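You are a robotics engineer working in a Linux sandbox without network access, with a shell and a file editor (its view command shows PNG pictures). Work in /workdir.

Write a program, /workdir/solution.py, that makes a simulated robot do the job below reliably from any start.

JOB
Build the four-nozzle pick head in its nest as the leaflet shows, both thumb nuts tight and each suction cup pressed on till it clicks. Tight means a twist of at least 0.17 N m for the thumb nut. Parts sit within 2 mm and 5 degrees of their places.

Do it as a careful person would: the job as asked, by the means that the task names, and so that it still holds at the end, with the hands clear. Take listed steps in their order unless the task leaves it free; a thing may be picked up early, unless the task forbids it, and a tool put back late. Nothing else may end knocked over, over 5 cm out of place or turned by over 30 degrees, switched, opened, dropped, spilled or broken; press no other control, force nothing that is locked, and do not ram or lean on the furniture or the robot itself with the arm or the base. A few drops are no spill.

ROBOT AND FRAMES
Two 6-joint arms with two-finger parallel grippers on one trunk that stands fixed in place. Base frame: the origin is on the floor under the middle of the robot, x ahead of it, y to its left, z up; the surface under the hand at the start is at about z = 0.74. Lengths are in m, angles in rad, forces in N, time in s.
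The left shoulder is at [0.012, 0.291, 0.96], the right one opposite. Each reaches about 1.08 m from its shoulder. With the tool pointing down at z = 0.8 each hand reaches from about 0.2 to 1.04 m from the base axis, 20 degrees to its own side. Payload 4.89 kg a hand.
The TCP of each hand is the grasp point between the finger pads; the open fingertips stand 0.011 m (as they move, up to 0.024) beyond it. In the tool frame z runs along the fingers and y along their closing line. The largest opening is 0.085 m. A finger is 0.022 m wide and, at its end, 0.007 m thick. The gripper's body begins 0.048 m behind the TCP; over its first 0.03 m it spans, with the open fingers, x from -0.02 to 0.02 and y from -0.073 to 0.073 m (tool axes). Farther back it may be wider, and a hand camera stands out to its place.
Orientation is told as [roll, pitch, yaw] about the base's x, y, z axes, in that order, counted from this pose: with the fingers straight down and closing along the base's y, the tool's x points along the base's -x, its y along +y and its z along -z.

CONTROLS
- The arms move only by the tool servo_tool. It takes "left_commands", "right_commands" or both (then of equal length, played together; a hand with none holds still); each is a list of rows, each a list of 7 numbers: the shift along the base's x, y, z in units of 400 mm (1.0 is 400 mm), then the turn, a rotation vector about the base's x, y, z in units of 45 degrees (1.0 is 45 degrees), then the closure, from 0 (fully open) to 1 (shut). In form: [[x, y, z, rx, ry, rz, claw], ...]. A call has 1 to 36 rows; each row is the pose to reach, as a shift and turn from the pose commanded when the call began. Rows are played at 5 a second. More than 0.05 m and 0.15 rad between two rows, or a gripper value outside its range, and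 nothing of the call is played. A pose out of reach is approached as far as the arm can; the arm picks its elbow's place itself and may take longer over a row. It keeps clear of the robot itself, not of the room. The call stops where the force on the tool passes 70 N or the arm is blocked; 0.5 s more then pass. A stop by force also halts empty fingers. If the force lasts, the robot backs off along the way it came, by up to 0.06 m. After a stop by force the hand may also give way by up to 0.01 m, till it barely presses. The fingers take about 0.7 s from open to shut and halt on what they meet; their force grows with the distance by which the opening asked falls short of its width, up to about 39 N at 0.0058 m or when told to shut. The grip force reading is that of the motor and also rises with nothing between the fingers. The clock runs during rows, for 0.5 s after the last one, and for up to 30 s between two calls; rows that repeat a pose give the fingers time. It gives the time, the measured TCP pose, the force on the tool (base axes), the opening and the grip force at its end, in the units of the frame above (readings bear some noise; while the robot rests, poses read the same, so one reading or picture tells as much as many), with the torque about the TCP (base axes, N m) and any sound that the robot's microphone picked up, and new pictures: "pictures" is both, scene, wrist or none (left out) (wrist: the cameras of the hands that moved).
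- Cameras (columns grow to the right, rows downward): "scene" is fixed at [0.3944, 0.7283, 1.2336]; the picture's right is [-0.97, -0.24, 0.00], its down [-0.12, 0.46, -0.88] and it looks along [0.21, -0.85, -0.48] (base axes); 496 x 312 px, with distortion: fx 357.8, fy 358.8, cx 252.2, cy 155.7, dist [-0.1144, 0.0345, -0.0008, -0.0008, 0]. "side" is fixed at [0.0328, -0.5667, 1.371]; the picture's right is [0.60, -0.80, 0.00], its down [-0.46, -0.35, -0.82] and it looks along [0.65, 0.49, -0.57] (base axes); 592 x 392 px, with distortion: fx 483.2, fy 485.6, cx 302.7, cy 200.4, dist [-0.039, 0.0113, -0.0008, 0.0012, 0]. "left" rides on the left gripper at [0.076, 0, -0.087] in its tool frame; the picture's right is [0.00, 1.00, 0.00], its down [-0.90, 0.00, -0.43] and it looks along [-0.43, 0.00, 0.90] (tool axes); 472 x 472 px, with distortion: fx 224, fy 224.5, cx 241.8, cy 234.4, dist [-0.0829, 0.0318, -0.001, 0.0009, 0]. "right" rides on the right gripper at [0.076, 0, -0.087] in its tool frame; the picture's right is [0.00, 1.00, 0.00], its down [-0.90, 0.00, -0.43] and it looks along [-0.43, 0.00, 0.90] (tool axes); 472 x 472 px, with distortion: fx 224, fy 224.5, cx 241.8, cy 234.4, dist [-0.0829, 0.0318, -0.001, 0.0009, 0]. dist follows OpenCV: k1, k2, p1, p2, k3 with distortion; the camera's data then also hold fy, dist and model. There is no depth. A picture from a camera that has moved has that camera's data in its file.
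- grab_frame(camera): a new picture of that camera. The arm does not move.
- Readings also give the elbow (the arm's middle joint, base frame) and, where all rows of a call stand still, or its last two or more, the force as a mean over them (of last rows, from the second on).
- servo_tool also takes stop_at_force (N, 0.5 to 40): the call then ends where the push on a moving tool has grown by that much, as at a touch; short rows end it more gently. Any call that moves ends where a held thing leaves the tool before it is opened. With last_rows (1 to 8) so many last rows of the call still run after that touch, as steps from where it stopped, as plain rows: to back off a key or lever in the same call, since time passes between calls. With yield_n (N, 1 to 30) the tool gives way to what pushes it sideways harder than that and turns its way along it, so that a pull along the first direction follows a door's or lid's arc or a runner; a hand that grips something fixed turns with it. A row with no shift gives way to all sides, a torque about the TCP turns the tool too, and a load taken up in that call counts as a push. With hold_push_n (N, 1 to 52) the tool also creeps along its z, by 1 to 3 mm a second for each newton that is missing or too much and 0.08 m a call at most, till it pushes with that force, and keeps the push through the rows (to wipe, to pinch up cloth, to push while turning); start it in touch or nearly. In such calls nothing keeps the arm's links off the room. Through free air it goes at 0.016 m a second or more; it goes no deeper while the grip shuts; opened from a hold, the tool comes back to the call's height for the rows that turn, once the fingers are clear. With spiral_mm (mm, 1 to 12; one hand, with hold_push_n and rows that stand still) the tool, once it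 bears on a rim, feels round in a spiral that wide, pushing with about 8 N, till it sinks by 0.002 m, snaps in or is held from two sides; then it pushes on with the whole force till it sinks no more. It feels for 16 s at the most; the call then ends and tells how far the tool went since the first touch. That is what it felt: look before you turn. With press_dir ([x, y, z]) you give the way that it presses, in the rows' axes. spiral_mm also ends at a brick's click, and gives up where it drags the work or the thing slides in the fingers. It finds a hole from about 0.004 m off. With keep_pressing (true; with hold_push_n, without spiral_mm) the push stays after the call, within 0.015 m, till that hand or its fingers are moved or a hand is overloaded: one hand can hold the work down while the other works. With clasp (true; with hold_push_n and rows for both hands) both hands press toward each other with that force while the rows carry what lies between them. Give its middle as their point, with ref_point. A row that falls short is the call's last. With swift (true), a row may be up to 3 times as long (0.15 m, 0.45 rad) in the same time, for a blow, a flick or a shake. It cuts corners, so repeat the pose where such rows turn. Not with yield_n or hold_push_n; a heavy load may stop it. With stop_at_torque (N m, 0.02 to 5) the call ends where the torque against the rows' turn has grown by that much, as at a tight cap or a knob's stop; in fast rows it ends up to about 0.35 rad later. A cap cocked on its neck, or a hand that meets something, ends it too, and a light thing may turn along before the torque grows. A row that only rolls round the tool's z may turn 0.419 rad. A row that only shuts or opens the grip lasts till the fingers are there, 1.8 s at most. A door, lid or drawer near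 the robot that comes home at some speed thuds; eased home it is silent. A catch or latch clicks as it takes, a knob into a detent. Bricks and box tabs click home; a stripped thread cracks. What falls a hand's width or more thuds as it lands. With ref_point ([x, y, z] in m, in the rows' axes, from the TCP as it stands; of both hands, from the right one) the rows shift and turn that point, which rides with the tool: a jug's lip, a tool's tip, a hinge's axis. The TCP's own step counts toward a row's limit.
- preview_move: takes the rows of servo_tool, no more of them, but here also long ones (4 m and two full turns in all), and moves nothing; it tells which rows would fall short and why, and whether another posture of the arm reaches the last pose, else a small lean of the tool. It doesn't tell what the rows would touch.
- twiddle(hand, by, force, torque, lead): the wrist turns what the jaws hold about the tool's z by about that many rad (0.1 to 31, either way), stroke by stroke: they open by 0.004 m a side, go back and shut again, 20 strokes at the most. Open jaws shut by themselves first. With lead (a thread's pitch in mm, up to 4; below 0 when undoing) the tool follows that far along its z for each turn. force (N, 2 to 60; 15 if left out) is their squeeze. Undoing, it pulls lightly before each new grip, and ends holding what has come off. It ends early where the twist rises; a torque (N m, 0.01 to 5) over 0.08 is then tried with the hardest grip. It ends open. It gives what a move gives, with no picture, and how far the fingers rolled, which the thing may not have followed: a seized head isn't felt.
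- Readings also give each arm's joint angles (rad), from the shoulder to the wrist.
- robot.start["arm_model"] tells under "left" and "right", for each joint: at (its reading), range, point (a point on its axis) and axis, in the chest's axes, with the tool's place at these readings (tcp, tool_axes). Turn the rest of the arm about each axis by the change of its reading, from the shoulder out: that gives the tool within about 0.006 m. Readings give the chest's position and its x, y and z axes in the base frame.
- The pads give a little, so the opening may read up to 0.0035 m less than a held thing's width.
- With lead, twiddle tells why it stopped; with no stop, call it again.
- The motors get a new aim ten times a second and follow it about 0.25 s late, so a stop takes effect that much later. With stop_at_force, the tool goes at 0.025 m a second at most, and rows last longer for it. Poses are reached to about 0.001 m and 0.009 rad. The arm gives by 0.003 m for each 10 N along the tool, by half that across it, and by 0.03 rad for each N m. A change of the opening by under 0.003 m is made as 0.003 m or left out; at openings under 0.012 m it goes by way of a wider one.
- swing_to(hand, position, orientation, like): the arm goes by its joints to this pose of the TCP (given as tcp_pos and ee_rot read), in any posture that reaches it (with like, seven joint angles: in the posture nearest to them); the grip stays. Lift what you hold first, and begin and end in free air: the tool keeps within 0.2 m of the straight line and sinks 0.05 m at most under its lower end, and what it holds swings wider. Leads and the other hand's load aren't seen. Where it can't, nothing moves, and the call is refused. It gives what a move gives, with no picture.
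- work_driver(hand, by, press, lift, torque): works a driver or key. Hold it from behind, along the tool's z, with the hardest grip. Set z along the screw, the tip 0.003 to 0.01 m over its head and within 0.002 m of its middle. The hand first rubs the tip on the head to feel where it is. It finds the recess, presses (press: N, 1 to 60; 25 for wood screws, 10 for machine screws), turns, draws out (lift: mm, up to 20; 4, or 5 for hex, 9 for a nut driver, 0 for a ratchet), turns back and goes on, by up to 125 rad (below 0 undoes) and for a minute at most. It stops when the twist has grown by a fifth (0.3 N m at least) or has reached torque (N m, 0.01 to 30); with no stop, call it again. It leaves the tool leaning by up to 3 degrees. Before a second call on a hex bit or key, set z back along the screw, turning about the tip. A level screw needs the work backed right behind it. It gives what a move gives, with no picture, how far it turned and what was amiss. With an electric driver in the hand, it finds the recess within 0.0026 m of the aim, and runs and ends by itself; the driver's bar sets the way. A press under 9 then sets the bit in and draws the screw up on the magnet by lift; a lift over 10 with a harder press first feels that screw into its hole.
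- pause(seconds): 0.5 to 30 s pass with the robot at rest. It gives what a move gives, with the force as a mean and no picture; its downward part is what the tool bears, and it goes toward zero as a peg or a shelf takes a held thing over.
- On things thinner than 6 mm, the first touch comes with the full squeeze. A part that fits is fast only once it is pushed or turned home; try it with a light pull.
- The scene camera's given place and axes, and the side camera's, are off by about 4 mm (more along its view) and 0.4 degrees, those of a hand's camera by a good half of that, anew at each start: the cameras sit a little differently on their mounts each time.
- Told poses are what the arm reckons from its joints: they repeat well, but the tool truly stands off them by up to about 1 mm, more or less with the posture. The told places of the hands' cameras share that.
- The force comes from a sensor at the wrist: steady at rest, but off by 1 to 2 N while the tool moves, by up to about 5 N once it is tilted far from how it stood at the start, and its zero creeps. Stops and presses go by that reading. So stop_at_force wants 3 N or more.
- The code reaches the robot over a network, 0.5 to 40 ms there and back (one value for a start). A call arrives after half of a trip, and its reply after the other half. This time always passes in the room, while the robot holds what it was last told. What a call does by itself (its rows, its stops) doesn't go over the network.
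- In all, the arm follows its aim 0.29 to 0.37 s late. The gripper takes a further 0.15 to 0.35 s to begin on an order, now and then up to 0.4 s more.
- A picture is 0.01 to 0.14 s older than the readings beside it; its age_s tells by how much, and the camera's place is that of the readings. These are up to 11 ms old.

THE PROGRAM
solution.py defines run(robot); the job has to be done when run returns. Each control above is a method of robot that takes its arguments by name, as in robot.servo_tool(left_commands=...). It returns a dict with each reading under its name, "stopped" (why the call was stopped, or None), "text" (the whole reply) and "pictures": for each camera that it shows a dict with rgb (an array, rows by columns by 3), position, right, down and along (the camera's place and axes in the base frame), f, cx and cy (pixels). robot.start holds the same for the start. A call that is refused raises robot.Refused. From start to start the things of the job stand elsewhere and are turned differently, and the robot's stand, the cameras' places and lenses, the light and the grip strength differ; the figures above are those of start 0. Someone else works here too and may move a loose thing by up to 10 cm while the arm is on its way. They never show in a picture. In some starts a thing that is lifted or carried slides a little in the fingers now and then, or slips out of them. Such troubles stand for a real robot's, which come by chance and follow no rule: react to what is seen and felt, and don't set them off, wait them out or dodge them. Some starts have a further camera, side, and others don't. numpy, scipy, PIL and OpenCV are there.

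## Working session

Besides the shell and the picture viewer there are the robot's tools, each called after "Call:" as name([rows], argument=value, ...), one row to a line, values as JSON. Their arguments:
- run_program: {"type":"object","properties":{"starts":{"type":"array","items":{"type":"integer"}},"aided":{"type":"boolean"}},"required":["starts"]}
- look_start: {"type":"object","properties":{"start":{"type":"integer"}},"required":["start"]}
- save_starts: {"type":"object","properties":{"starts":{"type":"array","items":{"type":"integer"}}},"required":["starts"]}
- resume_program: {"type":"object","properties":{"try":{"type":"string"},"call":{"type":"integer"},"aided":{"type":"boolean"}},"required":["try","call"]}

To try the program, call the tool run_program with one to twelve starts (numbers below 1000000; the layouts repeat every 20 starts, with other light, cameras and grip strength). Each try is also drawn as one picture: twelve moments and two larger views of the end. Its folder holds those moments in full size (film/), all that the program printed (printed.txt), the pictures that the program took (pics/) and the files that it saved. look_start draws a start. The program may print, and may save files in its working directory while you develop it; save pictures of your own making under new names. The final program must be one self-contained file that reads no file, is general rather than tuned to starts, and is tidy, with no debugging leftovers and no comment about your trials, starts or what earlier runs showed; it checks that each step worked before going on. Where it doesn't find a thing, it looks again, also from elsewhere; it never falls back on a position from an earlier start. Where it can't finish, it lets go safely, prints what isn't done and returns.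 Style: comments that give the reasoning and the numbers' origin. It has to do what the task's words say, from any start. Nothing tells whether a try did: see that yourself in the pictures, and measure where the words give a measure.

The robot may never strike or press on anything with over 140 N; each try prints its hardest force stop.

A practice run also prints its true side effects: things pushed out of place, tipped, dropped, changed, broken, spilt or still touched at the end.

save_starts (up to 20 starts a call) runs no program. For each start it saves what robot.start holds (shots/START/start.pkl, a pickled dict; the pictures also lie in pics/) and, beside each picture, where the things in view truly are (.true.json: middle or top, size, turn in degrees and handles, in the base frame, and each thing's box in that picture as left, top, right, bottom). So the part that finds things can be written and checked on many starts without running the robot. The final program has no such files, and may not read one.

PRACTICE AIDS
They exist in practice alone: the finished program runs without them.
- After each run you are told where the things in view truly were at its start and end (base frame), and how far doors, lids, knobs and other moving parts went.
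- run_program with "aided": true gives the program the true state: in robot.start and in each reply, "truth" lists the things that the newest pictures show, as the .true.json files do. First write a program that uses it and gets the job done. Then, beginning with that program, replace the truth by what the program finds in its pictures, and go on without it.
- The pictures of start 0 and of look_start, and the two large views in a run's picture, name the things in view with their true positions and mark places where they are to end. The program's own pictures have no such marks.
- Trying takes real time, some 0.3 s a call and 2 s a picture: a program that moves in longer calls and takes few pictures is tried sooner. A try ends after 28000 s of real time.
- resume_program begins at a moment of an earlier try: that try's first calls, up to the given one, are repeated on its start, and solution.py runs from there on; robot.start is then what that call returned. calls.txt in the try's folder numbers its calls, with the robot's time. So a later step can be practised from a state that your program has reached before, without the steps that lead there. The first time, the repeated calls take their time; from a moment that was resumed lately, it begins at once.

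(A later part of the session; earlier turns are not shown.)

```bash
cd /workdir && cat src/60_scene.py src/70_survey.py
```

```text
# ---------------------------------------------------------------- room for the hand

LEAFLET_LEAN = 0.57         # a leaflet leans back by this much for each metre of height
WALL = 0.19                 # behind a leaflet's lower edge
FRONT, LEFT = 0.385, 0.515  # the bench ends just beyond these distances from the nest


@functools.lru_cache(None)
def hand_points(gap_mm, fine):
    """Points on the hand's surface in the tool frame, and how uncertain the outline is at each."""
    points, doubt = [], []
    for box in hand_boxes(gap_mm / 1000):
        fingertip = box[5] > 0
        spacing = (0.004 if fingertip else 0.009) * (1 if fine else 2)
        ticks = [np.linspace(a, b, int(np.ceil((b - a) / spacing)) + 1) for a, b in box.reshape(3, 2)]
        grid = np.stack(np.meshgrid(*ticks), -1).reshape(-1, 3)
        points.append(grid[((grid == box[::2]) | (grid == box[1::2])).any(1)])
        doubt.append(np.full(len(points[-1]), 0.0 if fingertip else 0.003))
    return np.vstack(points), np.concatenate(doubt)


class Scene:
    """What is known to be on the bench."""

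    def __init__(self):
        self.things, self.leaflets = [], []
        self.strange = np.zeros((0, 7))     # solids over whatever else the survey showed
        self.hunches = []                   # the next best guesses of the last search
        self.refuted = []                   # guesses that a close look or the fingers have disproved
        self.snags = []                     # arm and pose of the grips that the hand could not get to

    def all(self, *kinds):
        return [thing for thing in self.things if thing.kind in kinds]

    def loose(self, *kinds):
        return [thing for thing in self.all(*kinds) if not thing.fitted]

    def fixtures(self):
        """The things that a small part can rest on."""
        return [thing for thing in self.things if not thing.round or (thing.fitted and thing.kind == "bush")]

    def one(self, kind):
        return self.all(kind)[0]

    def refute(self, thing):
        self.things.remove(thing)
        self.refuted.append(thing)
        self.hunches = [t for t in self.hunches if not self.is_refuted(t)]

    def is_refuted(self, thing):
        return any(t.lying == thing.lying and np.linalg.norm(t.middle - thing.middle) < 0.012 for t in self.refuted)

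    def follow_hunch(self, kind):
        for hunch in [t for t in self.hunches if t.kind == kind][:1]:
            self.hunches.remove(hunch)
            self.things.append(hunch)

    def solids(self, point, radius, without=()):
        near = np.hypot(*(self.strange[:, :2] - point[:2]).T) < radius
        return np.vstack([solids_near([t for t in self.things if t not in without], point, radius), self.strange[near]])

    def from_leaflets(self, points):
        """How far points are beside, behind and above each leaflet's lower edge."""
        x, y, z = np.moveaxis([leaflet.local(points) for leaflet in self.leaflets], -1, 0)
        return np.abs(x) - 0.214, y, z

    def before_leaflets(self, points):
        """Distance from the leaflets and from the wall behind them."""
        side, y, z = self.from_leaflets(points)
        face = (LEAFLET_LEAN * z - y) / np.hypot(1, LEAFLET_LEAN)
        return np.minimum(np.where(np.minimum(face, side) > 0, np.hypot(face, side), np.maximum(face, side)), WALL - y).min(0)

    def open_bench(self, points):
        """Where a part can be: on the bench, less the leaflets and what they cover in a view, as their
        drawings have the parts' colours."""
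        (side, y, _), way = self.from_leaflets(points), points - self.one("nest").pos
        return ((y < -0.004) | (side > 0.011 + 0.6 * y)).all(0) & (way[..., 0] > -FRONT) & (way[..., 1] < LEFT)

    def note_strangers(self, mosaic):
        """Covers what is neither bench nor a known thing with posts. Their height isn't seen, so it is
        taken as 30 mm and rises toward the middle of a large patch, up to 0.15 m."""
        known = distance_to(solids_near(self.things, mosaic.points[0, 0], 2.0), mosaic.points * [1, 1, 0]) < 0.016
        odd = (np.hypot(mosaic.logs[..., 1], mosaic.logs[..., 2]) > 0.15) & ~known & (self.before_leaflets(mosaic.points) > 0.012)
        depth = ndimage.distance_transform_edt(ndimage.binary_opening(odd, iterations=2)) * CELL
        depth = ndimage.maximum_filter(depth, 7)[3::7, 3::7]
        places, tops = mosaic.points[3::7, 3::7][depth > 0], np.clip(depth[depth > 0], 0.03, 0.15)
        self.strange = np.column_stack([places[:, :2], np.zeros((len(tops), 3)), np.full(len(tops), 0.009), BENCH + tops])

    def avoid(self, place):
        """Marks a place where something unseen was felt."""
        self.strange = np.vstack([self.strange, [place[0], place[1], 0, 0, 0, 0.015, BENCH + 0.03]])

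    def room(self, arm, pose, gap, solids):
        """The hand's clearance at a pose from what stands up beside it; below zero if it is out of
        reach, or within 1 mm of what lies under the fingertips."""
        if not (arm.reaches(*pose) and arm.reaches(pose[0] + UP * 0.05, pose[1])):
            return -1.0
        for snagged, pos, axes in self.snags:       # within 10 mm and 22 degrees it would fail again
            if snagged is arm and np.linalg.norm(pose[0] - pos) < 0.01 and np.sum(pose[1] * axes) > 2.85:
                return -1.0
        local, doubt = hand_points(round(gap * 1000), True)
        points = pose[0] + local @ pose[1].T
        _, _, elbow, first_joint, wrist, _ = arm.posture(*pose)
        joints = np.array([first_joint, wrist, (first_joint + wrist) / 2, 0.75 * first_joint + 0.25 * elbow])
        # The wrist's housings reach 60 mm from their axes.
        points, doubt = np.vstack([points, joints]), np.append(doubt, [0.075] * len(joints))
        lows = points[:, 2] - doubt
        near = lows < solids[:, 6].max(initial=0) + 0.012
        under = solids[:, 6] < lows.min() + 0.001
        below, beside = (np.min(distance_to(solids[which], points[near]) - doubt[near], initial=1) for which in (under, ~under))
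        if min(below, lows.min() - BENCH) < 0.001:
            return -0.001
        return min(beside, np.min(self.before_leaflets(points) - doubt) - 0.003, 0.012)

    def lift_needed(self, points, solids, margin):
        """How far points have to rise to pass over everything by a margin."""
        side, y, z = self.from_leaflets(points)
        lift = np.max(np.minimum((y + margin) / LEAFLET_LEAN, 0.29) - z, where=side < margin, initial=max(margin - z.min(), 0))
        points = points[points[:, 2] < solids[:, 6].max(initial=0) + margin]
        for top in np.unique(solids[:, 6]):
            over = distance_to(solids[solids[:, 6] == top], points * [1, 1, 0]) < margin
            lift = np.max(top + margin - points[:, 2], where=over, initial=lift)
        return lift

    def route(self, arm, end, load=None):
        """Poses from the hand's aim to `end`: straight up, across as low as what stands between allows,
        so that a part which slips doesn't fall far, and straight down. `load` is the held thing with
        its pose in the tool frame."""
        local = hand_points(round(arm.gap * 1000), False)[0]
        if load:
            local = np.vstack([local, load.corners()])
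        line = [arm.aim] + arm.line(arm.aim, end, speed=0.3)
        heights = []
        for pos, axes in line:
            solids = self.solids(pos, 0.13)
            heights.append(pos[2] + self.lift_needed(pos + local @ axes.T, solids, 0.012))
        # Neighbouring poses share their need, as the arm lags and rounds its corners.
        heights = ndimage.maximum_filter1d(heights, 5, mode="nearest")
        for _ in range(12):
            heights = np.maximum(heights, ndimage.maximum_filter1d(heights, 3, mode="nearest") - 0.012)
        across = [(np.append(pos[:2], z), axes) for (pos, axes), z in zip(line, heights)]
        poses = []
        if across[0][0][2] > arm.aim[0][2] + 0.002:
            poses += arm.line(arm.aim, across[0], speed=0.6) + across[:1]
        poses += across[3:-1:3] + across[-1:]
        if across[-1][0][2] > end[0][2] + 0.0002:
            poses += across[-1:] * 2 + arm.line(across[-1], end, speed=0.5)
        return poses


# ---------------------------------------------------------------- looking round

PARTS = {"bush": 4, "shaft": 4, "sleeve": 2, "nut": 2, "black cup": 2, "blue cup": 2}
FLAT_PARTS = ("shaft rack", "rack", "block", "bar")


class Watcher:
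    """Moves the hands about and keeps the scene up to date from their cameras."""

    def __init__(self, robot):
        self.link = Link(robot)
        self.arms = [Arm(self.link, "left"), Arm(self.link, "right")]
        self.scene = Scene()
        self.area = None                    # the low and high corners of where the parts can be

    def arms_for(self, point):
        """Both arms, the nearer first; one that is out already saves parking it."""
        return sorted(self.arms, key=lambda arm: np.linalg.norm(point - arm.base) + 0.1 * self.parked(arm))

    def parked(self, arm):
        return arm.aim[0][1] * arm.sign > 0.54 and arm.aim[0][0] < 0.4

    def park(self, arm):
        if not self.parked(arm):
            arm.play(self.scene.route(arm, (np.array([0.36, 0.56 * arm.sign, 0.98]), tool_axes(0.0))))

    def go(self, arm, pose, load=None):
        """Takes a hand to a pose, with the other one out of its way."""
        self.park(self.arms[arm is self.arms[0]])
        stopped = arm.play(self.scene.route(arm, pose, load))
        if stopped:
            raise Setback(f"the {arm.side} hand was stopped: {stopped}")

    def within_reach(self, arm, pose):
        """A pose for a picture, raised over what stands there and drawn toward the shoulder as needed."""
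        pos, axes = pose
        while arm.posture(pos, axes)[0] < 0.02 and np.linalg.norm((pos - arm.base)[:2]) > 0.5:
            pos = pos + 0.01 * unit((arm.base - pos) * [1, 1, 0])
        if self.scene.leaflets:
            points = pos + hand_points(round(arm.gap * 1000), False)[0] @ axes.T
            pos = pos + UP * self.scene.lift_needed(points, self.scene.solids(pos, 0.13), 0.02)
        return pos, axes

    def peer(self, arm, point, height, back, side=0.0, tilt=0.0):
        """A view of a point from `back` before it; `side` swings the camera round it from the shoulder's side."""
        yaw = np.arctan2(*(point - arm.base)[1::-1]) + side
        self.go(arm, self.within_reach(arm, camera_at(point + UP * height - back * heading(yaw), yaw, tilt)))
        return look(arm)

    def face_head(self, arm, point, side=0.0):
        """A slanting view across the pick head, from where its parts don't hide each other."""
        across = self.scene.one("nest").yaw + np.pi / 2 - np.arctan2(*(point - arm.base)[1::-1])
        return self.peer(arm, point, 0.12, 0.115, across + side, -0.25)

    def look_down(self, places):
        """A view from each hand, with its camera at these places."""
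        move_both(self.arms, [self.within_reach(arm, camera_at(place, 0.0)) for arm, place in zip(self.arms, places)])
        return [look(arm) for arm in self.arms]

    def sweep(self, middle, height=1.02):
        """Sixteen views, two at a time, of the bench round the nest."""
        views, pairs = [], [(0.33, -0.11), (0.11, -0.33)]
        for ahead in (0.10, -0.03, -0.16, -0.27):
            for pair in pairs:
                views += self.look_down([[middle[0] + ahead, np.clip(middle[1], -0.08, 0.08) + y, height] for y in pair])
            pairs.reverse()
        return views

    def survey(self):
        """Finds the nest from high up and the rest from 0.28 m over the bench, and calibrates the
        cameras on the flat things."""
        scene = self.scene
        views = self.look_down([[0.60, 0.16, 1.12], [0.60, -0.16, 1.12]])
        x, y, _ = find_flat("nest", views, (0.4, -0.4), (0.9, 0.4), []).pos
        views += self.sweep((x, y))
        self.area = np.array([x - 0.38, -0.56]), np.array([x + 0.24, 0.52])
        nest = find_flat("nest", views, (x - 0.1, y - 0.25), (x + 0.1, y + 0.25), [])
        # The job's own leaflet stands behind the nest, and that of another kit farther to the right.
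        scene.things, scene.leaflets = [nest], [find_leaflet(views, nest, *limits) for limits in ((-0.4, 0.4), (-1.0, -0.42))]
        for kind in ("rack", "rack", "block", "bar"):
            scene.things.append(find_flat(kind, views, *self.area, scene.things, scene.open_bench))
        max(scene.all("rack"), key=lambda t: t.pos[1]).kind = "shaft rack"
        nest.pos = nest.world([0, 0.002, 0])
        # Till the stock is taken, the hands keep clear of where the shafts may stand.
        scene.things += self.empty_holes()
        for arm in self.arms[::-1]:
            # Turning the hand about the nest tells a shift of the camera from one of the arm.
            outward = np.arctan2(*(nest.pos - arm.base)[1::-1])
            views += [self.peer(arm, nest.pos, 0.22, back, side, tilt) for back, side, tilt in
                      ((0.05, -1.7, 0.0), (0.12, -outward, -0.35), (0.0, -outward, 0.2), (0.05, 1.7, 0.0))]
        scene.things = scene.fixtures()
        calibrate(self.arms, scene.things, views, (6, 4, 3, 2))
        for thing in scene.things:
            slide_along(thing, best_views(views, thing.middle, 8), self.around(thing))
        calibrate(self.arms, scene.things, views, (3, 2, 1.5, 1.5))
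        self.take_stock(views, *self.area)
        scene.note_strangers(Mosaic(views, 0.01, (x - 0.38, -0.7), (x + 0.3, 0.6)))

    def complete_stock(self):
        """Makes sure of every part before the block covers the nest, where a dark one may hide."""
        for attempt in (1, 2, 3):
            while doubtful := [t for t in self.scene.loose(*PARTS) if t.in_doubt and t.score < SURE]:
                self.inspect(doubtful[0])
            lacking = [kind for kind in (*PARTS, *FLAT_PARTS) if self.missing(kind)]
            if not lacking or attempt == 3:
                return
            self.search_all(attempt, lacking[0])

    def missing(self, kind):
        return PARTS.get(kind, 1) - len(self.scene.all(kind))

    def take_stock(self, views, low, high, sought=None):
        """Brings the loose things of an area up to date: drops what the views don't bear out, and
        looks there for all that is missing, with more pains for the kind that is sought."""
        scene = self.scene
        for thing in scene.loose(*PARTS, *FLAT_PARTS):
            inside = np.all((low < thing.middle[:2]) & (thing.middle[:2] < high))
            if inside and self.confirm(thing, best_views(views, thing.middle)) < 0.45:
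                scene.things.remove(thing)
        for kind in FLAT_PARTS:
            if self.missing(kind):
                thing = settle(kind, views, low - 0.06, high + 0.06, scene)
                if thing.score > 0.45:
                    scene.things.append(thing)
        for shaft in self.empty_holes():
            if self.missing("shaft") and self.confirm(shaft, best_views(views, shaft.middle)) > 0.45:
                scene.things.append(shaft)
        wanted = {kind: self.missing(kind) for kind in PARTS}
        if any(wanted.values()):
            parts, scene.hunches = find_parts(wanted, views, low, high, scene, sought)
            scene.things += parts

    def empty_holes(self):
        """A shaft for each hole of the rack that none is known to stand in."""
        holes = [Thing("shaft", rack.world(hole), racked=True) for rack in self.scene.all("shaft rack") for hole in RACK_HOLES]
        return [hole for hole in holes if all(np.linalg.norm(hole.pos - t.pos) > 0.01 for t in self.scene.all("shaft"))]

    def around(self, thing):
        """The solids that may hide a thing."""
        others = [t for t in self.scene.things if t.kind != thing.kind or np.linalg.norm(t.middle - thing.middle) > 0.006]
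        return solids_near(others, thing.middle, 0.08 if thing.round else 0.15)

    def confirm(self, thing, views, reaches=(4, 3, 2, 1.5)):
        """Mends a thing's place from fresh views and rates it there."""
        solids = self.around(thing)
        # A shaft's place follows better from its rack than from its own glinting outline.
        if not thing.racked:
            refine(thing, views, solids, FLAT if thing.lying or not thing.round else SLIDE, reaches)
        thing.score = rate(thing, views, solids)
        return thing.score

    def inspect(self, thing):
        """Takes a close look from two sides at a part that has fallen or is in doubt, and puts what
        it shows in the part's stead. A standing shaft only shows its shape in a slanting view."""
        scene, arm, standing = self.scene, self.arms_for(thing.middle)[0], thing.kind == "shaft" and not thing.lying
        views = [self.peer(arm, thing.middle, 0.15, 0.035 + 0.08 * standing, side, -0.25 * standing) for side in (-0.9, 0.9)]
        if thing.kind == "shaft" and thing.lying:
            found = identify_shaft(thing.middle, thing.course, views, scene.fixtures())
        else:
            found = identify([thing.kind], thing.middle, views, scene.fixtures(), first=thing)
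        log('inspect', thing.kind, found.pos, found.axis, found.score)
        # Only the job's own parts are to be expected on its fixtures, where they also stand out less.
        enough = 0.5 if standing else 0.33 if on_fixture(found, scene.fixtures()) else 0.42 if found.kind == "shaft" else 0.55
        known = any(t is not thing and np.linalg.norm(t.middle - found.middle) < 0.012 for t in scene.all(thing.kind))
        if known or found.score < enough:
            scene.refute(thing)
            return scene.follow_hunch(thing.kind)
        if found.kind == "bush" and not groove_on_top(found, views):
            found = found.flipped()
        found.views = views
        scene.things[scene.things.index(thing)] = found

    def search(self, place, sought):
        """Looks again round a place; what is moved or falls stays within about 0.1 m."""
        arm = self.arms_for(place)[0]
        place = np.append(place[:2], BENCH)
        views = [self.peer(arm, place + 0.07 * heading(angle), 0.25, 0.03) for angle in np.pi * np.array([0.25, 0.75, 1.25, 1.75])]
        self.take_stock(views, place[:2] - 0.15, place[:2] + 0.15, sought)

    def search_all(self, attempt, sought):
        """Looks over the whole bench, from other places at each attempt and farther afield."""
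        for arm in self.arms:
            self.park(arm)
        views = self.sweep(self.scene.one("nest").pos[:2] + 0.04 * heading(2.1 * attempt)[:2], 1.02 + 0.02 * attempt)
        self.take_stock(views, self.area[0] - 0.03 * attempt, self.area[1] + 0.03 * attempt, sought)
```

```bash
cd /workdir && cat src/65_plan.py && cat devlib.py && cat src/dev_hook.py && cat main_dev.py && cat pc.py t46.py
```

```text
# ---------------------------------------------------------------- choosing a grip

# In mm: the height on a part that the pads have to cover, the height that they have to stay above
# while it is fitted, its width there, and how far it goes from meeting its counterpart to its seat.
GRIPS = {kind: np.array(row) / 1000 for kind, row in {
    "block": (18, 9, 34, 6), "bush": (22, 17.5, 16, 14), "shaft": (53, 45, 8, 22), "sleeve": (26, 18, 14, 50),
    "bar": (6, 1.5, 26, 22), "nut": (11, 4, 24.5, 8), "black cup": (20, 6, 20, 9.5), "blue cup": (20, 6, 16, 9.5),
}.items()}
YAWS = np.arange(-12, 12) * np.pi / 12
PAD = 0.011                 # half a finger's width
MAX_TILT = np.radians(57)   # beyond this the hand's body comes down on the bench


class Move:
    """One pick and place. The arm takes `thing` with the tool at `grip`, holds it as `load` (its pose
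    in the tool frame), and leaves it as `target` with the tool turned to `axes`, leaning by `tilt`."""

    def __init__(self, arm, thing, grip, load, width, opening, tilt):
        self.arm, self.thing, self.grip, self.load = arm, thing, grip, load
        self.width, self.opening, self.tilt = width, opening, tilt
        self.target = self.axes = None
        self.put_downs = 0

    release = property(lambda self: (self.target.pos - self.axes @ self.load.pos, self.axes))


def way_out(axes):
    """The steepest way up for open fingers that doesn't brush what is between them."""
    return unit(UP - axes[:, 1] * axes[2, 1])


def flat_holds(thing):
    """The ways to take the block or the bar, reckoned as if it lay level across; see holds."""
    cover, above, width, _ = GRIPS[thing.kind]
    slope = -np.arcsin(thing.axes[2, 0])
    lengthwise = turn(UP * thing.yaw) @ turn([0.0, slope, 0.0])
    axes = lengthwise @ turn([thing.on_side * np.copysign(np.pi / 2, thing.axes[2, 1]), 0.0, 0.0])
    part = Thing(thing.kind, thing.middle - axes[:, 2] * HEIGHT[thing.kind] / 2, axes)
    high, deepest = cover - HEIGHT[thing.kind] / 2, cover - above
    if thing.on_side:
        high, deepest, width = width / 2 - 0.004, 0.005, HEIGHT[thing.kind]
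    # A grip off the middle lets the block's weight turn it in the fingers; the bar is light.
    shifts = (0, 0.012, -0.012) if thing.kind == "block" else (0, 0.026, -0.026, 0.05, -0.05, 0.075, -0.075)
    return [(part, thing.yaw + half, sign * slope, part.middle + lengthwise @ [x, 0, high], deepest, width)
            for x in shifts for half, sign in ((0, 1), (np.pi, -1))]


def holds(thing, lay):
    """The ways to take a round part with a level closing line, as rows: the part (a sleeve either way
    round), the tool's yaw, the turn about the closing line that stands it up or lays it down, the
    point that the pads cover, how far the fingertips may pass that point, and the width."""
    cover, above, width, _ = GRIPS[thing.kind]
    rows = []
    for part in (thing, thing.flipped())[:1 + (thing.kind == "sleeve" and thing.lying)]:
        lean = np.arccos(np.clip(part.axis[2], -1, 1))
        # A part on its head is taken by what is then its upper end.
        points = [(part.world(UP * (cover if lean < 2.0 or thing.kind == "shaft" else 0.0045)), width)]
        if lay and thing.kind == "shaft":
            points += [(part.world(UP * COLLAR), 0.015), (part.world(UP * 0.008), width)]
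        rows += [(part, yaw + half, sign * (lean - lay * np.pi / 2), point, cover - above, across)
                 for point, across in points for yaw in ([part.course] if part.lying else YAWS)
                 for half, sign in ((0, 1), (np.pi, -1)) if sign > 0 or not part.upright]
    if lay and abs(thing.axis[2]) < 0.25:
        # End to end, for a part that lies in a pocket or against something.
        rows += [(thing, yaw, 0.0, thing.middle + UP * 0.003 + aside * heading(yaw), 0.009, HEIGHT[thing.kind])
                 for yaw in thing.course + np.array([0.5, -0.5]) * np.pi for aside in (0, 0.006, -0.006)]
    return rows


def pad_place(limits, deepest):
    """Where the middle of the fingertips should be, along the tool's x and z, from the point to be
    covered, and how far that point then is from the pad's edges. Each limit is a tilt of the tool
    and how far below the point the pads may reach at that tilt."""
    x = np.linspace(-0.008, 0.008, 33)
    z = np.min([(below - x * np.sin(-tilt) - PAD * abs(np.sin(tilt))) / np.cos(tilt) for tilt, below in limits], 0)
    z = np.minimum(z, deepest)
    inside = np.minimum(z, PAD - np.abs(x))
    best = np.argmax(np.minimum(inside, 0.005) + 0.1 * z - 0.05 * np.abs(x))
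    return np.array([x[best], 0.0, z[best]]), inside[best]


def placed(load, axes, target):
    """Where a load ends when it is left at a target with the tool turned to `axes`."""
    thing = Thing(load.kind, target.pos, axes @ load.axes, target.fitted)
    return thing if thing.upright else thing.over(target.pos)


def find_release(scene, move, yaw, targets, need):
    """Sets the move's target and last pose to the first that leaves the hand `need` of room. At the
    pick head the fingers close across the block if they can, as its parts stand close together."""
    load = move.load
    for target in targets:
        solids = scene.solids(target.pos, 0.3, [move.thing])
        across = sorted([target.yaw, target.yaw + np.pi], key=lambda y: abs(wrap(y - yaw)))
        others = sorted(YAWS[::2], key=lambda y: abs(wrap(y - yaw)))
        if load.round and not target.fitted:
            across = [yaw]
        for turned in across + others * (load.round and not (target.fitted and target.kind == "nut")):
            move.axes = tool_axes(turned, move.tilt)
            if move.thing.on_side:
                # It is rolled 13 degrees past its balance, so that it tips onto its foot when let go.
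                roll = np.arctan(HEIGHT[load.kind] / WIDTH[load.kind]) + 0.23
                move.axes = turn(unit(swing_onto(move.axes @ load.axis, UP)) * roll) @ move.axes
            move.target = placed(load, move.axes, target)
            # A round part is only laid down where, and so turned that, it can be stood up next.
            if scene.room(move.arm, move.release, move.opening, solids) >= need and (
                    move.target.upright or not load.round or plan_move(scene, [move.arm], move.target, [target], need=0.004)):
                return True
    return False


def plan_move(scene, arms, thing, targets, lay=False, need=0.0012):
    """The plainest move of a thing to one of the targets that leaves `need` of room round the
    fingers, or None. It ends upright, or lying with `lay`. The first arm is preferred."""
    above, goal, level = GRIPS[thing.kind][1], targets[0], thing.foothold()[2]
    options = []
    for part, yaw, over, point, deepest, width in holds(thing, lay) if thing.round else flat_holds(thing):
        left_at = placed(Thing(part.kind, part.pos, tool_axes(yaw, over).T @ part.axes), tool_axes(yaw), goal)
        below = left_at.world(part.local(point))[2] - goal.pos[2] - (above if goal.fitted else 0.0015)
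        off_middle = np.hypot(*part.local(point)[:2])
        for tilt in over / 2 + np.radians([0, 8, -8, 16, -16, 26, -26, 45, -45]):
            # A nut has to be held square for the wrist to screw it on.
            askew = off_middle > 0.06 or (goal.kind == "nut" and abs(tilt) + abs(over) > 0.01)
            if max(abs(tilt), abs(tilt - over)) > MAX_TILT or (goal.fitted and askew):
                continue
            for lift in (0.0015, 0.0045, 0.0072):
                tip, inside = pad_place([(tilt, point[2] - level - lift), (tilt - over, below)], deepest)
                if inside > 0.0022:
                    turned = abs(wrap(yaw - goal.yaw, np.pi)) if goal.fitted else abs(wrap(yaw))
                    cost = 3 * abs(tilt - over / 2) + 30 * lift - 400 * min(inside, 0.004) + 0.2 * turned + 20 * off_middle
                    options += [(cost + 0.4 * k + 0.05 * abs(wrap(yaw - np.arctan2(*-arm.aim_axes[1::-1, 0]))),
                                 arm, part, yaw, tilt, over, point, tip, width) for k, arm in enumerate(arms)]
    solids, tried, dead_ends = scene.solids(thing.middle, 0.3, [thing]), set(), set()
    for _, arm, part, yaw, tilt, over, point, tip, width in sorted(options, key=lambda option: option[0]):
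        axes = tool_axes(yaw, tilt)
        pos = point + axes @ (tip - UP * tip_reach(width))
        load = Thing(part.kind, (part.pos - pos) @ axes, axes.T @ part.axes)
        held = (arm.side, *np.round(load.pos, 4), round(tilt - over, 2))
        if held in dead_ends or (held, yaw) in tried:
            continue
        tried.add((held, yaw))
        if not thing.round:
            pos, axes = carried((pos, axes), part, thing)
        for opening in (width + 0.010, width + 0.006):
            if scene.room(arm, (pos, axes), opening, solids) >= need:
                move = Move(arm, thing, (pos, axes), load, width, opening, tilt - over)
                if find_release(scene, move, yaw, targets, min(need, 0.002)):
                    return move
                dead_ends.add(held)
                break
    return None


def carried(pose, old, new):
    """A tool pose that keeps its place on a thing as that goes from `old` to `new`."""
    return new.world(old.local(pose[0])), new.axes @ old.axes.T @ pose[1]


def plan_shove(scene, arms, thing):
    """For a thing that no grip has room at: an arm, and the first and last pose for its shut fingers
    to push the thing to where it lies more freely. Other small parts may be pushed along."""
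    every = scene.solids(thing.middle, 0.4, [thing])
    fixed = scene.solids(thing.middle, 0.4, [thing] + [t for t in scene.loose(*ROUND) if not t.racked])
    body, options = thing.corners() + UP * 0.0025, []
    for course in YAWS + (thing.course if thing.round else thing.yaw):
        for length in (0.02, 0.045, 0.09):
            path = body + heading(course) * np.linspace(0.005, length, 8)[:, None, None]
            if distance_to(fixed, path).min() > -0.0005 and scene.before_leaflets(path).min() > 0.03:
                room = np.minimum(distance_to(every, path[-1]), 0.025).mean()
                options.append((room - 0.05 * length, course, length))
    for _, course, length in sorted(options, reverse=True):
        way, across = heading(course), heading(course + np.pi / 2)
        for aside, arm, yaw in itertools.product((0, 0.006, -0.006), arms, course + np.arange(4) * np.pi / 2):
            track = body[np.abs((body - thing.middle) @ across - aside) < PAD] - thing.middle
            start = thing.middle + across * aside + way * (np.min(track @ way) - PAD - 0.004) + UP * (tip_reach(0) - 0.002)
            poses = [(start + way * k * (length + 0.004), tool_axes(yaw)) for k in (0, 0.5, 1)]
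            if all(scene.room(arm, pose, 0.0, solids) > 0.0005 for pose, solids in zip(poses, (every, fixed, fixed))):
                return arm, poses[0], poses[-1]
    return None


def free_places(scene, arms, thing):
    """A few roomy places for a part on the open bench before the nest, which both arms reach."""
    nest = scene.one("nest").pos
    grid = np.stack(np.meshgrid(np.arange(0.40, nest[0] + 0.1, 0.015), nest[1] + np.arange(-0.25, 0.25, 0.015), [BENCH]), -1)
    grid = grid.reshape(-1, 3)
    solids = scene.solids(nest, 1.0, [thing])
    places = []
    for axes in [np.eye(3)] if thing.round else [turn(UP * yaw) for yaw in (0, -np.pi / 2, -np.pi / 4, np.pi / 4)]:
        body = Thing(thing.kind, np.zeros(3), axes).corners()[::5] * [1.08, 1, 0]
        clear = np.minimum(distance_to(solids, grid[:, None] + body).min(1), scene.before_leaflets(grid) - 0.1)
        far = np.max([np.linalg.norm((grid - arm.base)[:, :2], axis=1) for arm in arms], 0)
        merit = np.minimum(clear, 0.06) - 0.06 * np.linalg.norm(grid - thing.middle, axis=1) - np.maximum(far - 0.72, 0) / 4
        for _ in range(4):
            best = merit.argmax()
            if clear[best] > 0.012:
                places.append((merit[best], Thing(thing.kind, grid[best], axes)))
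            merit = np.where(np.linalg.norm(grid - grid[best], axis=1) < 0.05, -1, merit)
    return [place for _, place in sorted(places, key=lambda row: -row[0])]
import pickle,numpy as np,cv2,glob,json,types,os
def load(run):
    g=glob.glob(f'/workdir/runs/{run}/log.pkl') or glob.glob(f'/workdir/runs/{run}*/log.pkl')
    f=open(g[0],'rb');L=[]
    try:
        while 1:L.append(pickle.load(f))
    except (EOFError,pickle.UnpicklingError): pass
    return L
def lib():
    m=types.ModuleType('sol')
    for f in sorted(glob.glob('/workdir/src/[0-9]*.py')): exec(compile(open(f).read(),f,'exec'),m.__dict__)
    return m
def replay(S,run,upto=None):
    """-> link, arms, views rebuilt from a log"""
    L=load(run); rob=types.SimpleNamespace(start=L[0][2]); link=S.Link(rob)
    arms={s:S.Arm(link,s) for s in('left','right')}; views=[]
    for i,(n,kw,o) in enumerate(L[1:upto],1):
        if 'clock' in o: link.reply=o
        if n=='grab_frame' and kw['camera'] in arms:
            v=S.View(arms[kw['camera']],o['pictures'][kw['camera']]); v.call=i; views.append(v)
    for v in views: v.refresh()
    return link,arms,views
def truth(s):
    th={}
    for f in glob.glob(f'/workdir/shots/{s%20}/pics/*.true.json'):
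        for t in json.load(open(f))['things']: th[(t['name'],tuple(t['centre']))]=t
    return [th[k] for k in sorted(th)]
def tile(ims,cols):
    h=max(i.shape[0] for i in ims);w=max(i.shape[1] for i in ims)
    ims=[i if i.ndim==3 else np.dstack([i]*3) for i in ims]
    ims=[cv2.copyMakeBorder(np.clip(i,0,255).astype('u1'),0,h-i.shape[0]+2,0,w-i.shape[1]+2,0) for i in ims]
    while len(ims)%cols: ims.append(np.zeros_like(ims[0]))
    return np.vstack([np.hstack(ims[i:i+cols]) for i in range(0,len(ims),cols)])
def save(name,rgb): cv2.imwrite('/workdir/v/'+name,np.clip(rgb,0,255).astype('u1')[...,::-1])
np.set_printoptions(suppress=True,linewidth=170,precision=4)
def scene(S,s):
    link,arms,views=replay(S,f'006_start{s}'); th,cal=pickle.load(open(f'/workdir/v/cal{s}.pkl','rb'))
    for a,(m,o) in zip(arms.values(),cal): a.mount,a.offset=m,o
    for v in views: v.refresh()
    return link,arms,views,[S.Thing(*t) for t in th]
def crop(S,v,c,h=0.03,n=200,things=()):
    u=v.project(c); k=v.scale(c)*h*2/n
    M=np.array([[k,0,u[0]-k*n/2],[0,k,u[1]-k*n/2]])
    im=cv2.warpAffine(v.rgb.astype('f4'),M,(n,n),flags=cv2.INTER_CUBIC|cv2.WARP_INVERSE_MAP); im=np.clip(im*150/np.median(v.rgb[...,1][v.clear>0]),0,255).astype('u1').copy()
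    for t in things:
        for p in (v.project(t.outline(v)[0])-u)/k+n/2: cv2.circle(im,(int(p[0]*16),int(p[1]*16)),12,(0,255,0),-1,cv2.LINE_AA,4)
    return im
def at(S,run,call):
    """job as it was at the last saved state before call, plus view(c) for the log's pictures"""
    L=load(run); d=f'/workdir/runs/{run}'
    n=max(k for k in (int(f.split('_')[-1][:-4]) for f in glob.glob(d+'/state_*.pkl')) if k<=call)
    st=pickle.load(open(f'{d}/state_{n}.pkl','rb')); S.log=lambda *a:None; S.keep=lambda j:0
    job=S.Builder(types.SimpleNamespace(start=L[0][2]))
    for a,x in zip(job.arms,st['arms']): a.__dict__.update(x)
    def mk(x):
        t=S.Thing(x['kind'],x['pos']); t.racked=x['kind']=='shaft' and x['axes'][2,2]>.96 and not x['fitted']; t.__dict__.update(x); return t
    job.area=st['area']; job.scene.things=[mk(x) for x in st['things']]; job.scene.leaflets=[mk(l) for l in st['leaflet']] if isinstance(st['leaflet'],list) else [mk(st['leaflet']),S.Thing('leaflet',job.scene.one('nest').pos+[.19,-.72,0],S.turn(S.UP*-np.pi/2))]; job.scene.strange=st['strange']
    def view(c):
        k=c
        while 'clock' not in L[k][2]: k-=1
        job.link.reply=L[k][2]; cam=L[c][1]['camera']; v=S.View(job.arms[cam=='right'],L[c][2]['pictures'][cam]); v.call=c; return v
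    def views(lo,hi): return [view(c) for c in range(lo,min(hi+1,len(L))) if L[c][0]=='grab_frame']
    return job,views,L
class Rob:
    def __init__(s,run):
        s.f=open(f'/workdir/runs/{run}/log.pkl','rb'); s.start=pickle.load(s.f)[2]
    def __getattr__(s,n):
        def f(**kw):
            m,k,o=pickle.load(s.f); assert m==n,(m,n); return o
        return f
def surveyed(S,run):
    """job after calibration (before the parts are sought) and the survey's views"""
    S.log=lambda *a:None; job=S.Builder(Rob(run)); got=[]
    class Stop(Exception): pass
    def ts(views,*a): got.append(views); raise Stop
    job.take_stock=ts
    try: job.survey()
    except Stop: pass
    del job.take_stock
    return job,got[0]
def save_case(name,job,views,**extra):
    d=dict(things=[dict(t.__dict__,views=[]) for t in job.scene.things],leaflet=[l.__dict__ for l in job.scene.leaflets],strange=job.scene.strange,area=job.area,
           arms=[{k:v for k,v in a.__dict__.items() if k!='link'} for a in job.arms],start={k:v for k,v in job.link.robot.start.items() if k not in('pictures','truth')},
           views=[dict({k:x for k,x in v.__dict__.items() if k not in('arm','logs')},clear=v.clear.astype('u1')) for v in views],extra=extra)
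    pickle.dump(d,open(f'/workdir/cases/{name}.pkl','wb'))
def case(S,name):
    st=pickle.load(open(f'/workdir/cases/{name}.pkl','rb')); S.log=lambda *a:None
    job=S.Builder(types.SimpleNamespace(start=st['start']))
    for a,x in zip(job.arms,st['arms']): a.__dict__.update(x)
    def mk(x):
        t=S.Thing(x['kind'],x['pos']); t.racked=x['kind']=='shaft' and x['axes'][2,2]>.96 and not x['fitted']; t.__dict__.update(x); return t
    job.area=st['area']; job.scene.things=[mk(x) for x in st['things']]; job.scene.leaflets=[mk(l) for l in st['leaflet']] if isinstance(st['leaflet'],list) else [mk(st['leaflet']),S.Thing('leaflet',job.scene.one('nest').pos+[.19,-.72,0],S.turn(S.UP*-np.pi/2))]; job.scene.strange=st['strange']
    vs=[]
    for x in st['views']:
        v=S.View.__new__(S.View); v.__dict__.update(x); v.clear=v.clear.astype('f4'); v.read_colours(); vs.append(v)
    return job,vs,st['extra']
def cases(pat): return sorted(os.path.basename(f)[:-4] for f in glob.glob(f'/workdir/cases/{pat}.pkl'))


# ---- development only
import pickle, time, os, sys, glob
class Logged:
    def __init__(s, robot):
        global LG; LG = s
        s._r = robot; s.start = robot.start; s.Refused = robot.Refused; s.n = 0
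        s.f = open('log.pkl', 'wb'); pickle.dump(('start', {}, robot.start), s.f)
    def __getattr__(s, name):
        def f(**kw):
            o = getattr(s._r, name)(**kw); s.n += 1
            pickle.dump((name, kw, o), s.f); s.f.flush()
            return o
        return f
def show(a, tag=''):
    o = a.link.reply
    print('%-8s #%d' % (tag, a.link.robot.n), 'p', (a.pos * 1000).round(1), 'F', a.force.round(1), 'T', a.read('wrist_torque').round(2), 'gap %.1f' % (a.gap * 1000), a.read('gripper_force'), o['stopped'] or '', o.get('sound') or '')
def keep(job):
    d = dict(arms=[{k: v for k, v in a.__dict__.items() if k != 'link'} for a in job.arms], area=job.area,
             things=[dict(t.__dict__, views=[]) for t in job.scene.things], leaflet=[l.__dict__ for l in job.scene.leaflets], strange=job.scene.strange)
    pickle.dump(d, open('state_%d.pkl' % job.link.robot.n, 'wb')); return job.link.robot.n
def restore(job, run, n):
    d = pickle.load(open('/workdir/runs/%s/state_%d.pkl' % (run, n), 'rb'))
    for a, x in zip(job.arms, d['arms']): a.__dict__.update(x)
    def mk(x):
        t = Thing(x['kind'], x['pos']); t.racked = x['kind'] == 'shaft' and x['axes'][2, 2] > .96 and not x['fitted']; t.__dict__.update(x); return t
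    job.area = d['area']; job.scene.things = [mk(x) for x in d['things']]; job.scene.leaflets = [mk(l) for l in d['leaflet']] if isinstance(d['leaflet'], list) else [mk(d['leaflet']), Thing('leaflet', job.scene.one('nest').pos + [.19, -.72, 0], turn(UP * -np.pi / 2))]; job.scene.strange = d['strange']
    job.link.robot.n = n
np.set_printoptions(suppress=True, linewidth=170, precision=4)

LG = None
def log(*a):
    def f(x):
        if isinstance(x, np.ndarray): return '[' + ' '.join('%.3f' % v if np.abs(x).max() < 1.05 and False else '%.4g' % round(v, 3) for v in x) + ']'
        if isinstance(x, (float, np.floating)): return '%.3g' % x
        return str(x).replace('\n', ' / ').replace("; the commanded pose now lies on the row's line, as far along as the tool got", '').replace('the force on the tool changed by as much as was asked', 'touch')[:260]
    with open('dev.txt', 'a') as o: o.write('#%d %.0fs ' % (LG.n if LG else 0, time.process_time()) + ' '.join(map(f, a)) + '\n')
_print = print
def print(*a, **k):
    _print(*a, **k)
    if LG: log('PRINT', *a)
def sabotage(chances, seed):
    rng = np.random.default_rng(seed); count = {}; real = Builder.go
    def go(job, arm, pose, load=None):
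        if load is not None and rng.random() < chances.get(load.kind, 0) and count.get(load.kind, 0) < chances.get('max', 2):
            count[load.kind] = count.get(load.kind, 0) + 1
            job.park(job.arms[arm is job.arms[0]])
            poses = job.scene.route(arm, pose, load); k = rng.integers(2, len(poses) + 1)
            if rng.random() < 0.6: k = min(k, rng.integers(2, 9))
            arm.play(poses[:k]); arm.set_gap(arm.gap + 0.014); arm.stay(3)
            log('SABOTAGE', load.kind, k, len(poses), arm.pos)
            arm.set_gap(0.0)
            if arm.gap > 0.004: log('still held', arm.gap)
            raise Setback('sabotage')
        return real(job, arm, pose, load)
    Builder.go = go
def slides(chances, seed):
    rng = np.random.default_rng(seed); count = {}; real = Builder.pick
    def pick(job, move):
        kind = move.load.kind
        if rng.random() < chances.get(kind, 0) and count.get(kind, 0) < chances.get('max', 2):
            count[kind] = count.get(kind, 0) + 1
            pos, axes = move.grip; th = np.radians(rng.uniform(2, chances.get('lean', 6))) * rng.choice([-1, 1]); s = rng.uniform(.001, .006) * (0.3 if kind == 'bar' else 1)
            P = UP * (tip_reach(move.width) - .005); new = axes @ turn([0, th, 0.])
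            move.grip = (pos + axes @ P - new @ P + UP * s, new)
            log('SLIDE', kind, np.degrees(th), s * 1000)
        return real(job, move)
    Builder.pick = pick
_fit, _run = Builder.fit, run
def fit(job, *step):
    log('==== STEP', [s[:2] for s in STEPS].index(step[:2]), step[0], keep(job))
    if step[0] == 'block': log('stock', *['%s %.2f' % (t.kind[:3], t.score) for t in job.scene.things])
    return _fit(job, *step)
Builder.fit = fit
def run(robot):
    start = int(re.findall(r'start(\d+)', os.getcwd())[0])
    if 1000 <= start < 2000: sabotage({'block': .5, 'bar': .5, 'shaft': .3, 'nut': .3, 'blue cup': .3, 'black cup': .3, 'bush': .15, 'sleeve': .3, 'max': 1}, start)
    if 2000 <= start < 3000: slides({'block': .8, 'bar': .8, 'shaft': .6, 'nut': .6, 'blue cup': .6, 'black cup': .6, 'bush': .4, 'sleeve': .6, 'max': 2}, start)
    if 3000 <= start < 4000:
        slides({'shaft': .6, 'max': 3, 'lean': 10}, start); sabotage({'shaft': .2, 'max': 1}, start + 1); del STEPS[9:]
    _run(Logged(robot))
    log('cpu %.0f' % time.process_time())
# pc.py half n cols  run:lo-hi:x,y,z ...  -> v/a.png crops round a point
from devlib import *
import sys
S=lib(); ims=[]
for a in sys.argv[4:]:
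    run,r,p=a.split(':'); lo,hi=map(int,r.split('-')); job,views,L=at(S,run,lo); p=np.array(list(map(float,p.split(','))))
    for v in views(lo,hi):
        if v.sees(p) or lo==hi:
            im=crop(S,v,p,float(sys.argv[1]),int(sys.argv[2])); cv2.putText(im,'%s %d'%(run[9:],v.call),(4,14),0,0.45,(255,255,0),1); ims.append(im)
    del L
save('a.png',tile(ims,int(sys.argv[3])))
from devlib import *
import time
S=lib()
for lo,hi,k in ((174,196,1),(223,245,2)):
    job,views,L=at(S,'023_start2016',166); sc=job.scene
    for t in sc.loose('shaft'): sc.refute(t)
    t0=time.time(); job.take_stock(views(lo,hi),job.area[0]-0.03*k,job.area[1]+0.03*k,'shaft')
    print([(t.middle.round(3),round(t.score,2),t.lying) for t in sc.loose('shaft')],[(t.middle.round(3),round(t.score,2)) for t in sc.hunches],time.time()-t0)
# the seat: filled (3007, views 148..) 
job,views,L=at(S,'023_start3007',114); S.log=print
nest,block=job.scene.one('nest'),job.scene.one('block')
for x in S.PITCHES:
    g=S.Thing('shaft',block.pos+nest.axes@[x,0,0.014],nest.axes,fitted=True)
    print(g.pos,job.rise_of(g,views(148,148)+views(152,152)))
```

```bash
cd /workdir && cat runs/027_start2055/printed.txt | head -40; grep -n "cup\|^[0-9]* *press\|tap" runs/027_start2055/dev.txt | tail -90 | cut -c1-220
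```

```text
the shaft did not go home; trying again
the shaft did not go home; trying again
the shaft is not where it was; trying again
the nut is not where it was; trying again
the blue cup did not click; trying again
the blue cup did not click; trying again
the blue cup did not click; trying again
the blue cup did not click; trying again
the blue cup did not click; trying again
the blue cup did not click; trying again
the blue cup did not click; trying again
the blue cup did not click; trying again
the blue cup did not click; trying again
Not fitted: blue cup
216:#500 146s tap [0.458 0.335 7.8] [-0.6 1 0.7] stopped in row 1 (right hand): touch
218:#503 146s tap [-0.242 -0.065 7.6] [0.1 0.7 1.3] stopped in row 4 (right hand): touch
220:#506 146s tap [0.158 -0.165 7.6] [-0.2 0.6 0.7] stopped in row 4 (right hand): touch
222:#509 146s tap [-0.542 0.035 7.8] [-0.1 0.3 0.4] stopped in row 4 (right hand): touch
224:#512 146s tap [-0.242 0.435 7.7] [-0.8 -0.2 0.8] stopped in row 4 (right hand): touch
226:#515 146s tap [-1.142 -0.365 7.7] [-0.1 1.3 0.8] stopped in row 4 (right hand): touch
228:#518 146s tap [-0.942 0.035 7.7] [0.1 -0.1 1.2] stopped in row 4 (right hand): touch
230:#521 146s tap [-0.942 -0.465 7.9] [0.4 2.4 1.8] stopped in row 4 (right hand): touch
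232:#523 146s PRINT the blue cup did not click; trying again
233:#525 146s tap [-0.24 -0.743 -0.1] [-0.4 0.8 0.8] stopped in row 1 (right hand): touch
234:#528 146s placed blue cup [0.49 0.014 0.74] 0.867
235:#531 147s hover blue cup right [-0.003 -0.157 0] 0.863
236:#533 147s grip blue cup [-0.116 0.288 -0.238] 14.4
237:#535 147s tap [0.159 0.149 8.2] [-0.6 0.3 1] stopped in row 1 (right hand): touch
239:#538 147s tap [0.359 -0.151 7.9] [-1.1 0.1 1.9] stopped in row 4 (right hand): touch
241:#541 147s tap [0.459 0.049 7.9] [-0.8 0.3 0.9] stopped in row 4 (right hand): touch
243:#544 147s tap [-0.541 0.149 7.8] [-0.5 -0.1 2] stopped in row 4 (right hand): touch
245:#547 147s tap [0.159 0.549 7.8] [-0.7 0 1.9] stopped in row 4 (right hand): touch
247:#550 147s tap [-1.141 -0.251 7.9] [-0.2 0.3 1.4] stopped in row 4 (right hand): touch
249:#553 147s tap [-1.441 0.049 7.9] [1.4 0.5 1.6] stopped in row 4 (right hand): touch
251:#556 147s tap [-1.041 -0.851 7.8] [0.4 2.6 1.7] stopped in row 4 (right hand): touch
253:#558 147s PRINT the blue cup did not click; trying again
254:#560 147s tap [0.06 -1.029 -0.1] [-0.4 0 0.1] stopped in row 1 (right hand): touch
255:#563 147s placed blue cup [0.49 0.014 0.74] 0.877
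256:#566 147s hover blue cup right [0.061 0.21 0] 0.875
257:#568 147s grip blue cup [-0.058 -0.235 -0.438] 14.4
258:#570 147s tap [0.458 0.472 8] [-1.1 -0.2 0.3] stopped in row 1 (right hand): touch
260:#573 147s tap [-0.242 -0.028 8.1] [-0.2 0 0.9] stopped in row 4 (right hand): touch
262:#576 147s tap [0.358 -0.328 8.1] [0 0.5 1] stopped in row 4 (right hand): touch
264:#579 147s tap [-0.942 -0.628 7.9] [1.7 2.1 1.6] stopped in row 4 (right hand): touch
266:#582 148s tap [-0.842 0.572 7.7] [-0.4 -0.2 1.1] stopped in row 4 (right hand): touch
268:#585 148s tap [-1.042 -0.428 7.9] [1.4 2 1] stopped in row 4 (right hand): touch
270:#588 148s tap [-1.042 0.272 7.9] [0.4 0.3 1.1] stopped in row 4 (right hand): touch
272:#591 148s tap [-0.942 -0.928 7.7] [0.5 2.1 0.7] stopped in row 4 (right hand): touch
274:#593 148s PRINT the blue cup did not click; trying again
275:#595 148s tap [-0.84 -0.406 0] [-0.3 0.4 0.5] stopped in row 1 (right hand): touch
276:#598 148s placed blue cup [0.488 0.014 0.74] 0.888
277:#601 148s hover blue cup right [0 0.043 0] 0.865
278:#603 148s grip blue cup [-0.146 -0.559 0.062] 14.4
279:#605 148s tap [-0.042 -0.104 8.3] [-2 0.2 0.6] stopped in row 1 (right hand): touch
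281:#608 148s tap [-0.242 0.096 7.7] [-1.4 0.3 1.5] stopped in row 4 (right hand): touch
283:#611 148s tap [0.458 -0.404 7.9] [-2.6 1.5 1.8] stopped in row 4 (right hand): touch
285:#614 148s tap [-0.242 -0.704 7.7] [-0.2 0.5 0.8] stopped in row 4 (right hand): touch
287:#617 148s tap [-0.142 0.396 7.7] [-0.9 0 0.9] stopped in row 4 (right hand): touch
289:#620 148s tap [-0.542 -0.204 7.7] [-0.7 0.5 0.8] stopped in row 4 (right hand): touch
291:#623 148s tap [-0.742 0.296 7.7] [0 0.1 0.9] stopped in row 4 (right hand): touch
293:#626 148s tap [-0.242 -0.604 7.6] [-0.4 0.4 1] stopped in row 4 (right hand): touch
295:#628 148s PRINT the blue cup did not click; trying again
296:#630 149s tap [-0.34 -0.382 -0.1] [-0.2 0.4 0.2] stopped in row 1 (right hand): touch
297:#633 149s placed blue cup [0.49 0.014 0.74] 0.871
298:#636 149s hover blue cup right [0.012 -0.077 0] 0.859
299:#638 149s grip blue cup [-0.391 0.033 0.162] 14.4
300:#640 149s tap [0.258 0.104 8.2] [-0.8 -0.4 0.8] stopped in row 1 (right hand): touch
302:#643 149s tap [0.158 -0.196 8] [-0.8 -0.4 1.2] stopped in row 4 (right hand): touch
304:#646 149s tap [0.258 -0.096 7.9] [-1.4 0.4 1.3] stopped in row 4 (right hand): touch
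306:#649 149s tap [-0.842 -0.596 7.8] [0.4 2.5 1.8] stopped in row 4 (right hand): touch
308:#652 149s tap [-0.342 0.004 7.6] [-0.6 0 0.6] stopped in row 4 (right hand): touch
310:#655 149s tap [-1.142 -0.596 7.9] [-0.2 0.3 1.7] stopped in row 4 (right hand): touch
312:#658 149s tap [-1.642 0.404 7.9] [0.3 -0.1 1.8] stopped in row 4 (right hand): touch
314:#661 149s tap [-0.642 -0.496 7.9] [-0.1 0.2 1.2] stopped in row 4 (right hand): touch
316:#663 149s PRINT the blue cup did not click; trying again
317:#665 149s tap [-0.54 -0.474 -0] [-0.3 0.3 0.4] stopped in row 1 (right hand): touch
318:#668 150s placed blue cup [0.49 0.015 0.74] 0.869
319:#671 150s hover blue cup right [0.025 -0.22 0] 0.881
320:#673 150s grip blue cup [0.182 -0.616 -0.038] 14.4
321:#675 150s tap [0.558 0.652 8] [-0.1 -0.1 0.7] stopped in row 1 (right hand): touch
323:#678 150s tap [-0.442 -0.448 7.8] [1 1.1 1.7] stopped in row 4 (right hand): touch
325:#681 150s tap [-0.142 -0.548 7.9] [-0.2 0.5 1.6] stopped in row 4 (right hand): touch
327:#684 150s tap [-0.942 -0.248 7.7] [1.6 1.3 1.4] stopped in row 4 (right hand): touch
329:#687 150s tap [-0.742 0.752 7.8] [0.1 -0.3 1.7] stopped in row 4 (right hand): touch
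331:#690 150s tap [-1.242 -0.548 7.8] [2.3 1.6 0.7] stopped in row 4 (right hand): touch
333:#693 150s tap [-1.142 -0.248 7.6] [1.6 1 0.4] stopped in row 4 (right hand): touch
335:#696 150s tap [-0.842 -0.648 7.7] [0 0.8 0.5] stopped in row 4 (right hand): touch
337:#698 150s PRINT the blue cup did not click; trying again
338:#700 150s tap [-0.64 -0.526 -0.3] [0 0 0.1] stopped in row 1 (right hand): touch
339:#703 150s placed blue cup [0.489 0.014 0.74] 0.879
340:#706 151s hover blue cup right [0.006 -0.16 0] 0.859
341:#708 151s grip blue cup [-0.224 0.471 0.262] 14.4
342:#710 151s tap [0.159 -0.434 4] [-0.5 -0.1 0.2] stopped in row 1 (right hand): touch
344:#713 151s tap [-0.641 -0.234 3.9] [0 0.1 1.5] stopped in row 4 (right hand): touch
346:#716 151s tap [-0.241 -0.234 3.9] [0 0.1 1.3] stopped in row 4 (right hand): touch
348:#719 151s tap [-1.341 -0.534 3.8] [1.8 1.4 1.1] stopped in row 4 (right hand): touch
350:#722 151s tap [-0.341 0.066 3.8] [-0.3 0.2 0.8] stopped in row 4 (right hand): touch
352:#725 151s tap [-1.241 -0.634 3.8] [0.3 1.4 0.5] stopped in row 4 (right hand): touch
354:#728 151s tap [-1.441 -0.234 4] [1.3 0.6 1.4] stopped in row 4 (right hand): touch
356:#731 151s tap [-0.341 -0.434 3.8] [-0.2 0.3 0.7] stopped in row 4 (right hand): touch
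358:#733 151s PRINT the blue cup did not click; trying again
359:#735 151s tap [-0.04 0.188 -4.1] [0.1 -0.4 0.9] None
360:#738 151s placed blue cup [0.49 0.015 0.74] 0.867
361:#740 152s PRINT Not fitted: blue cup
```

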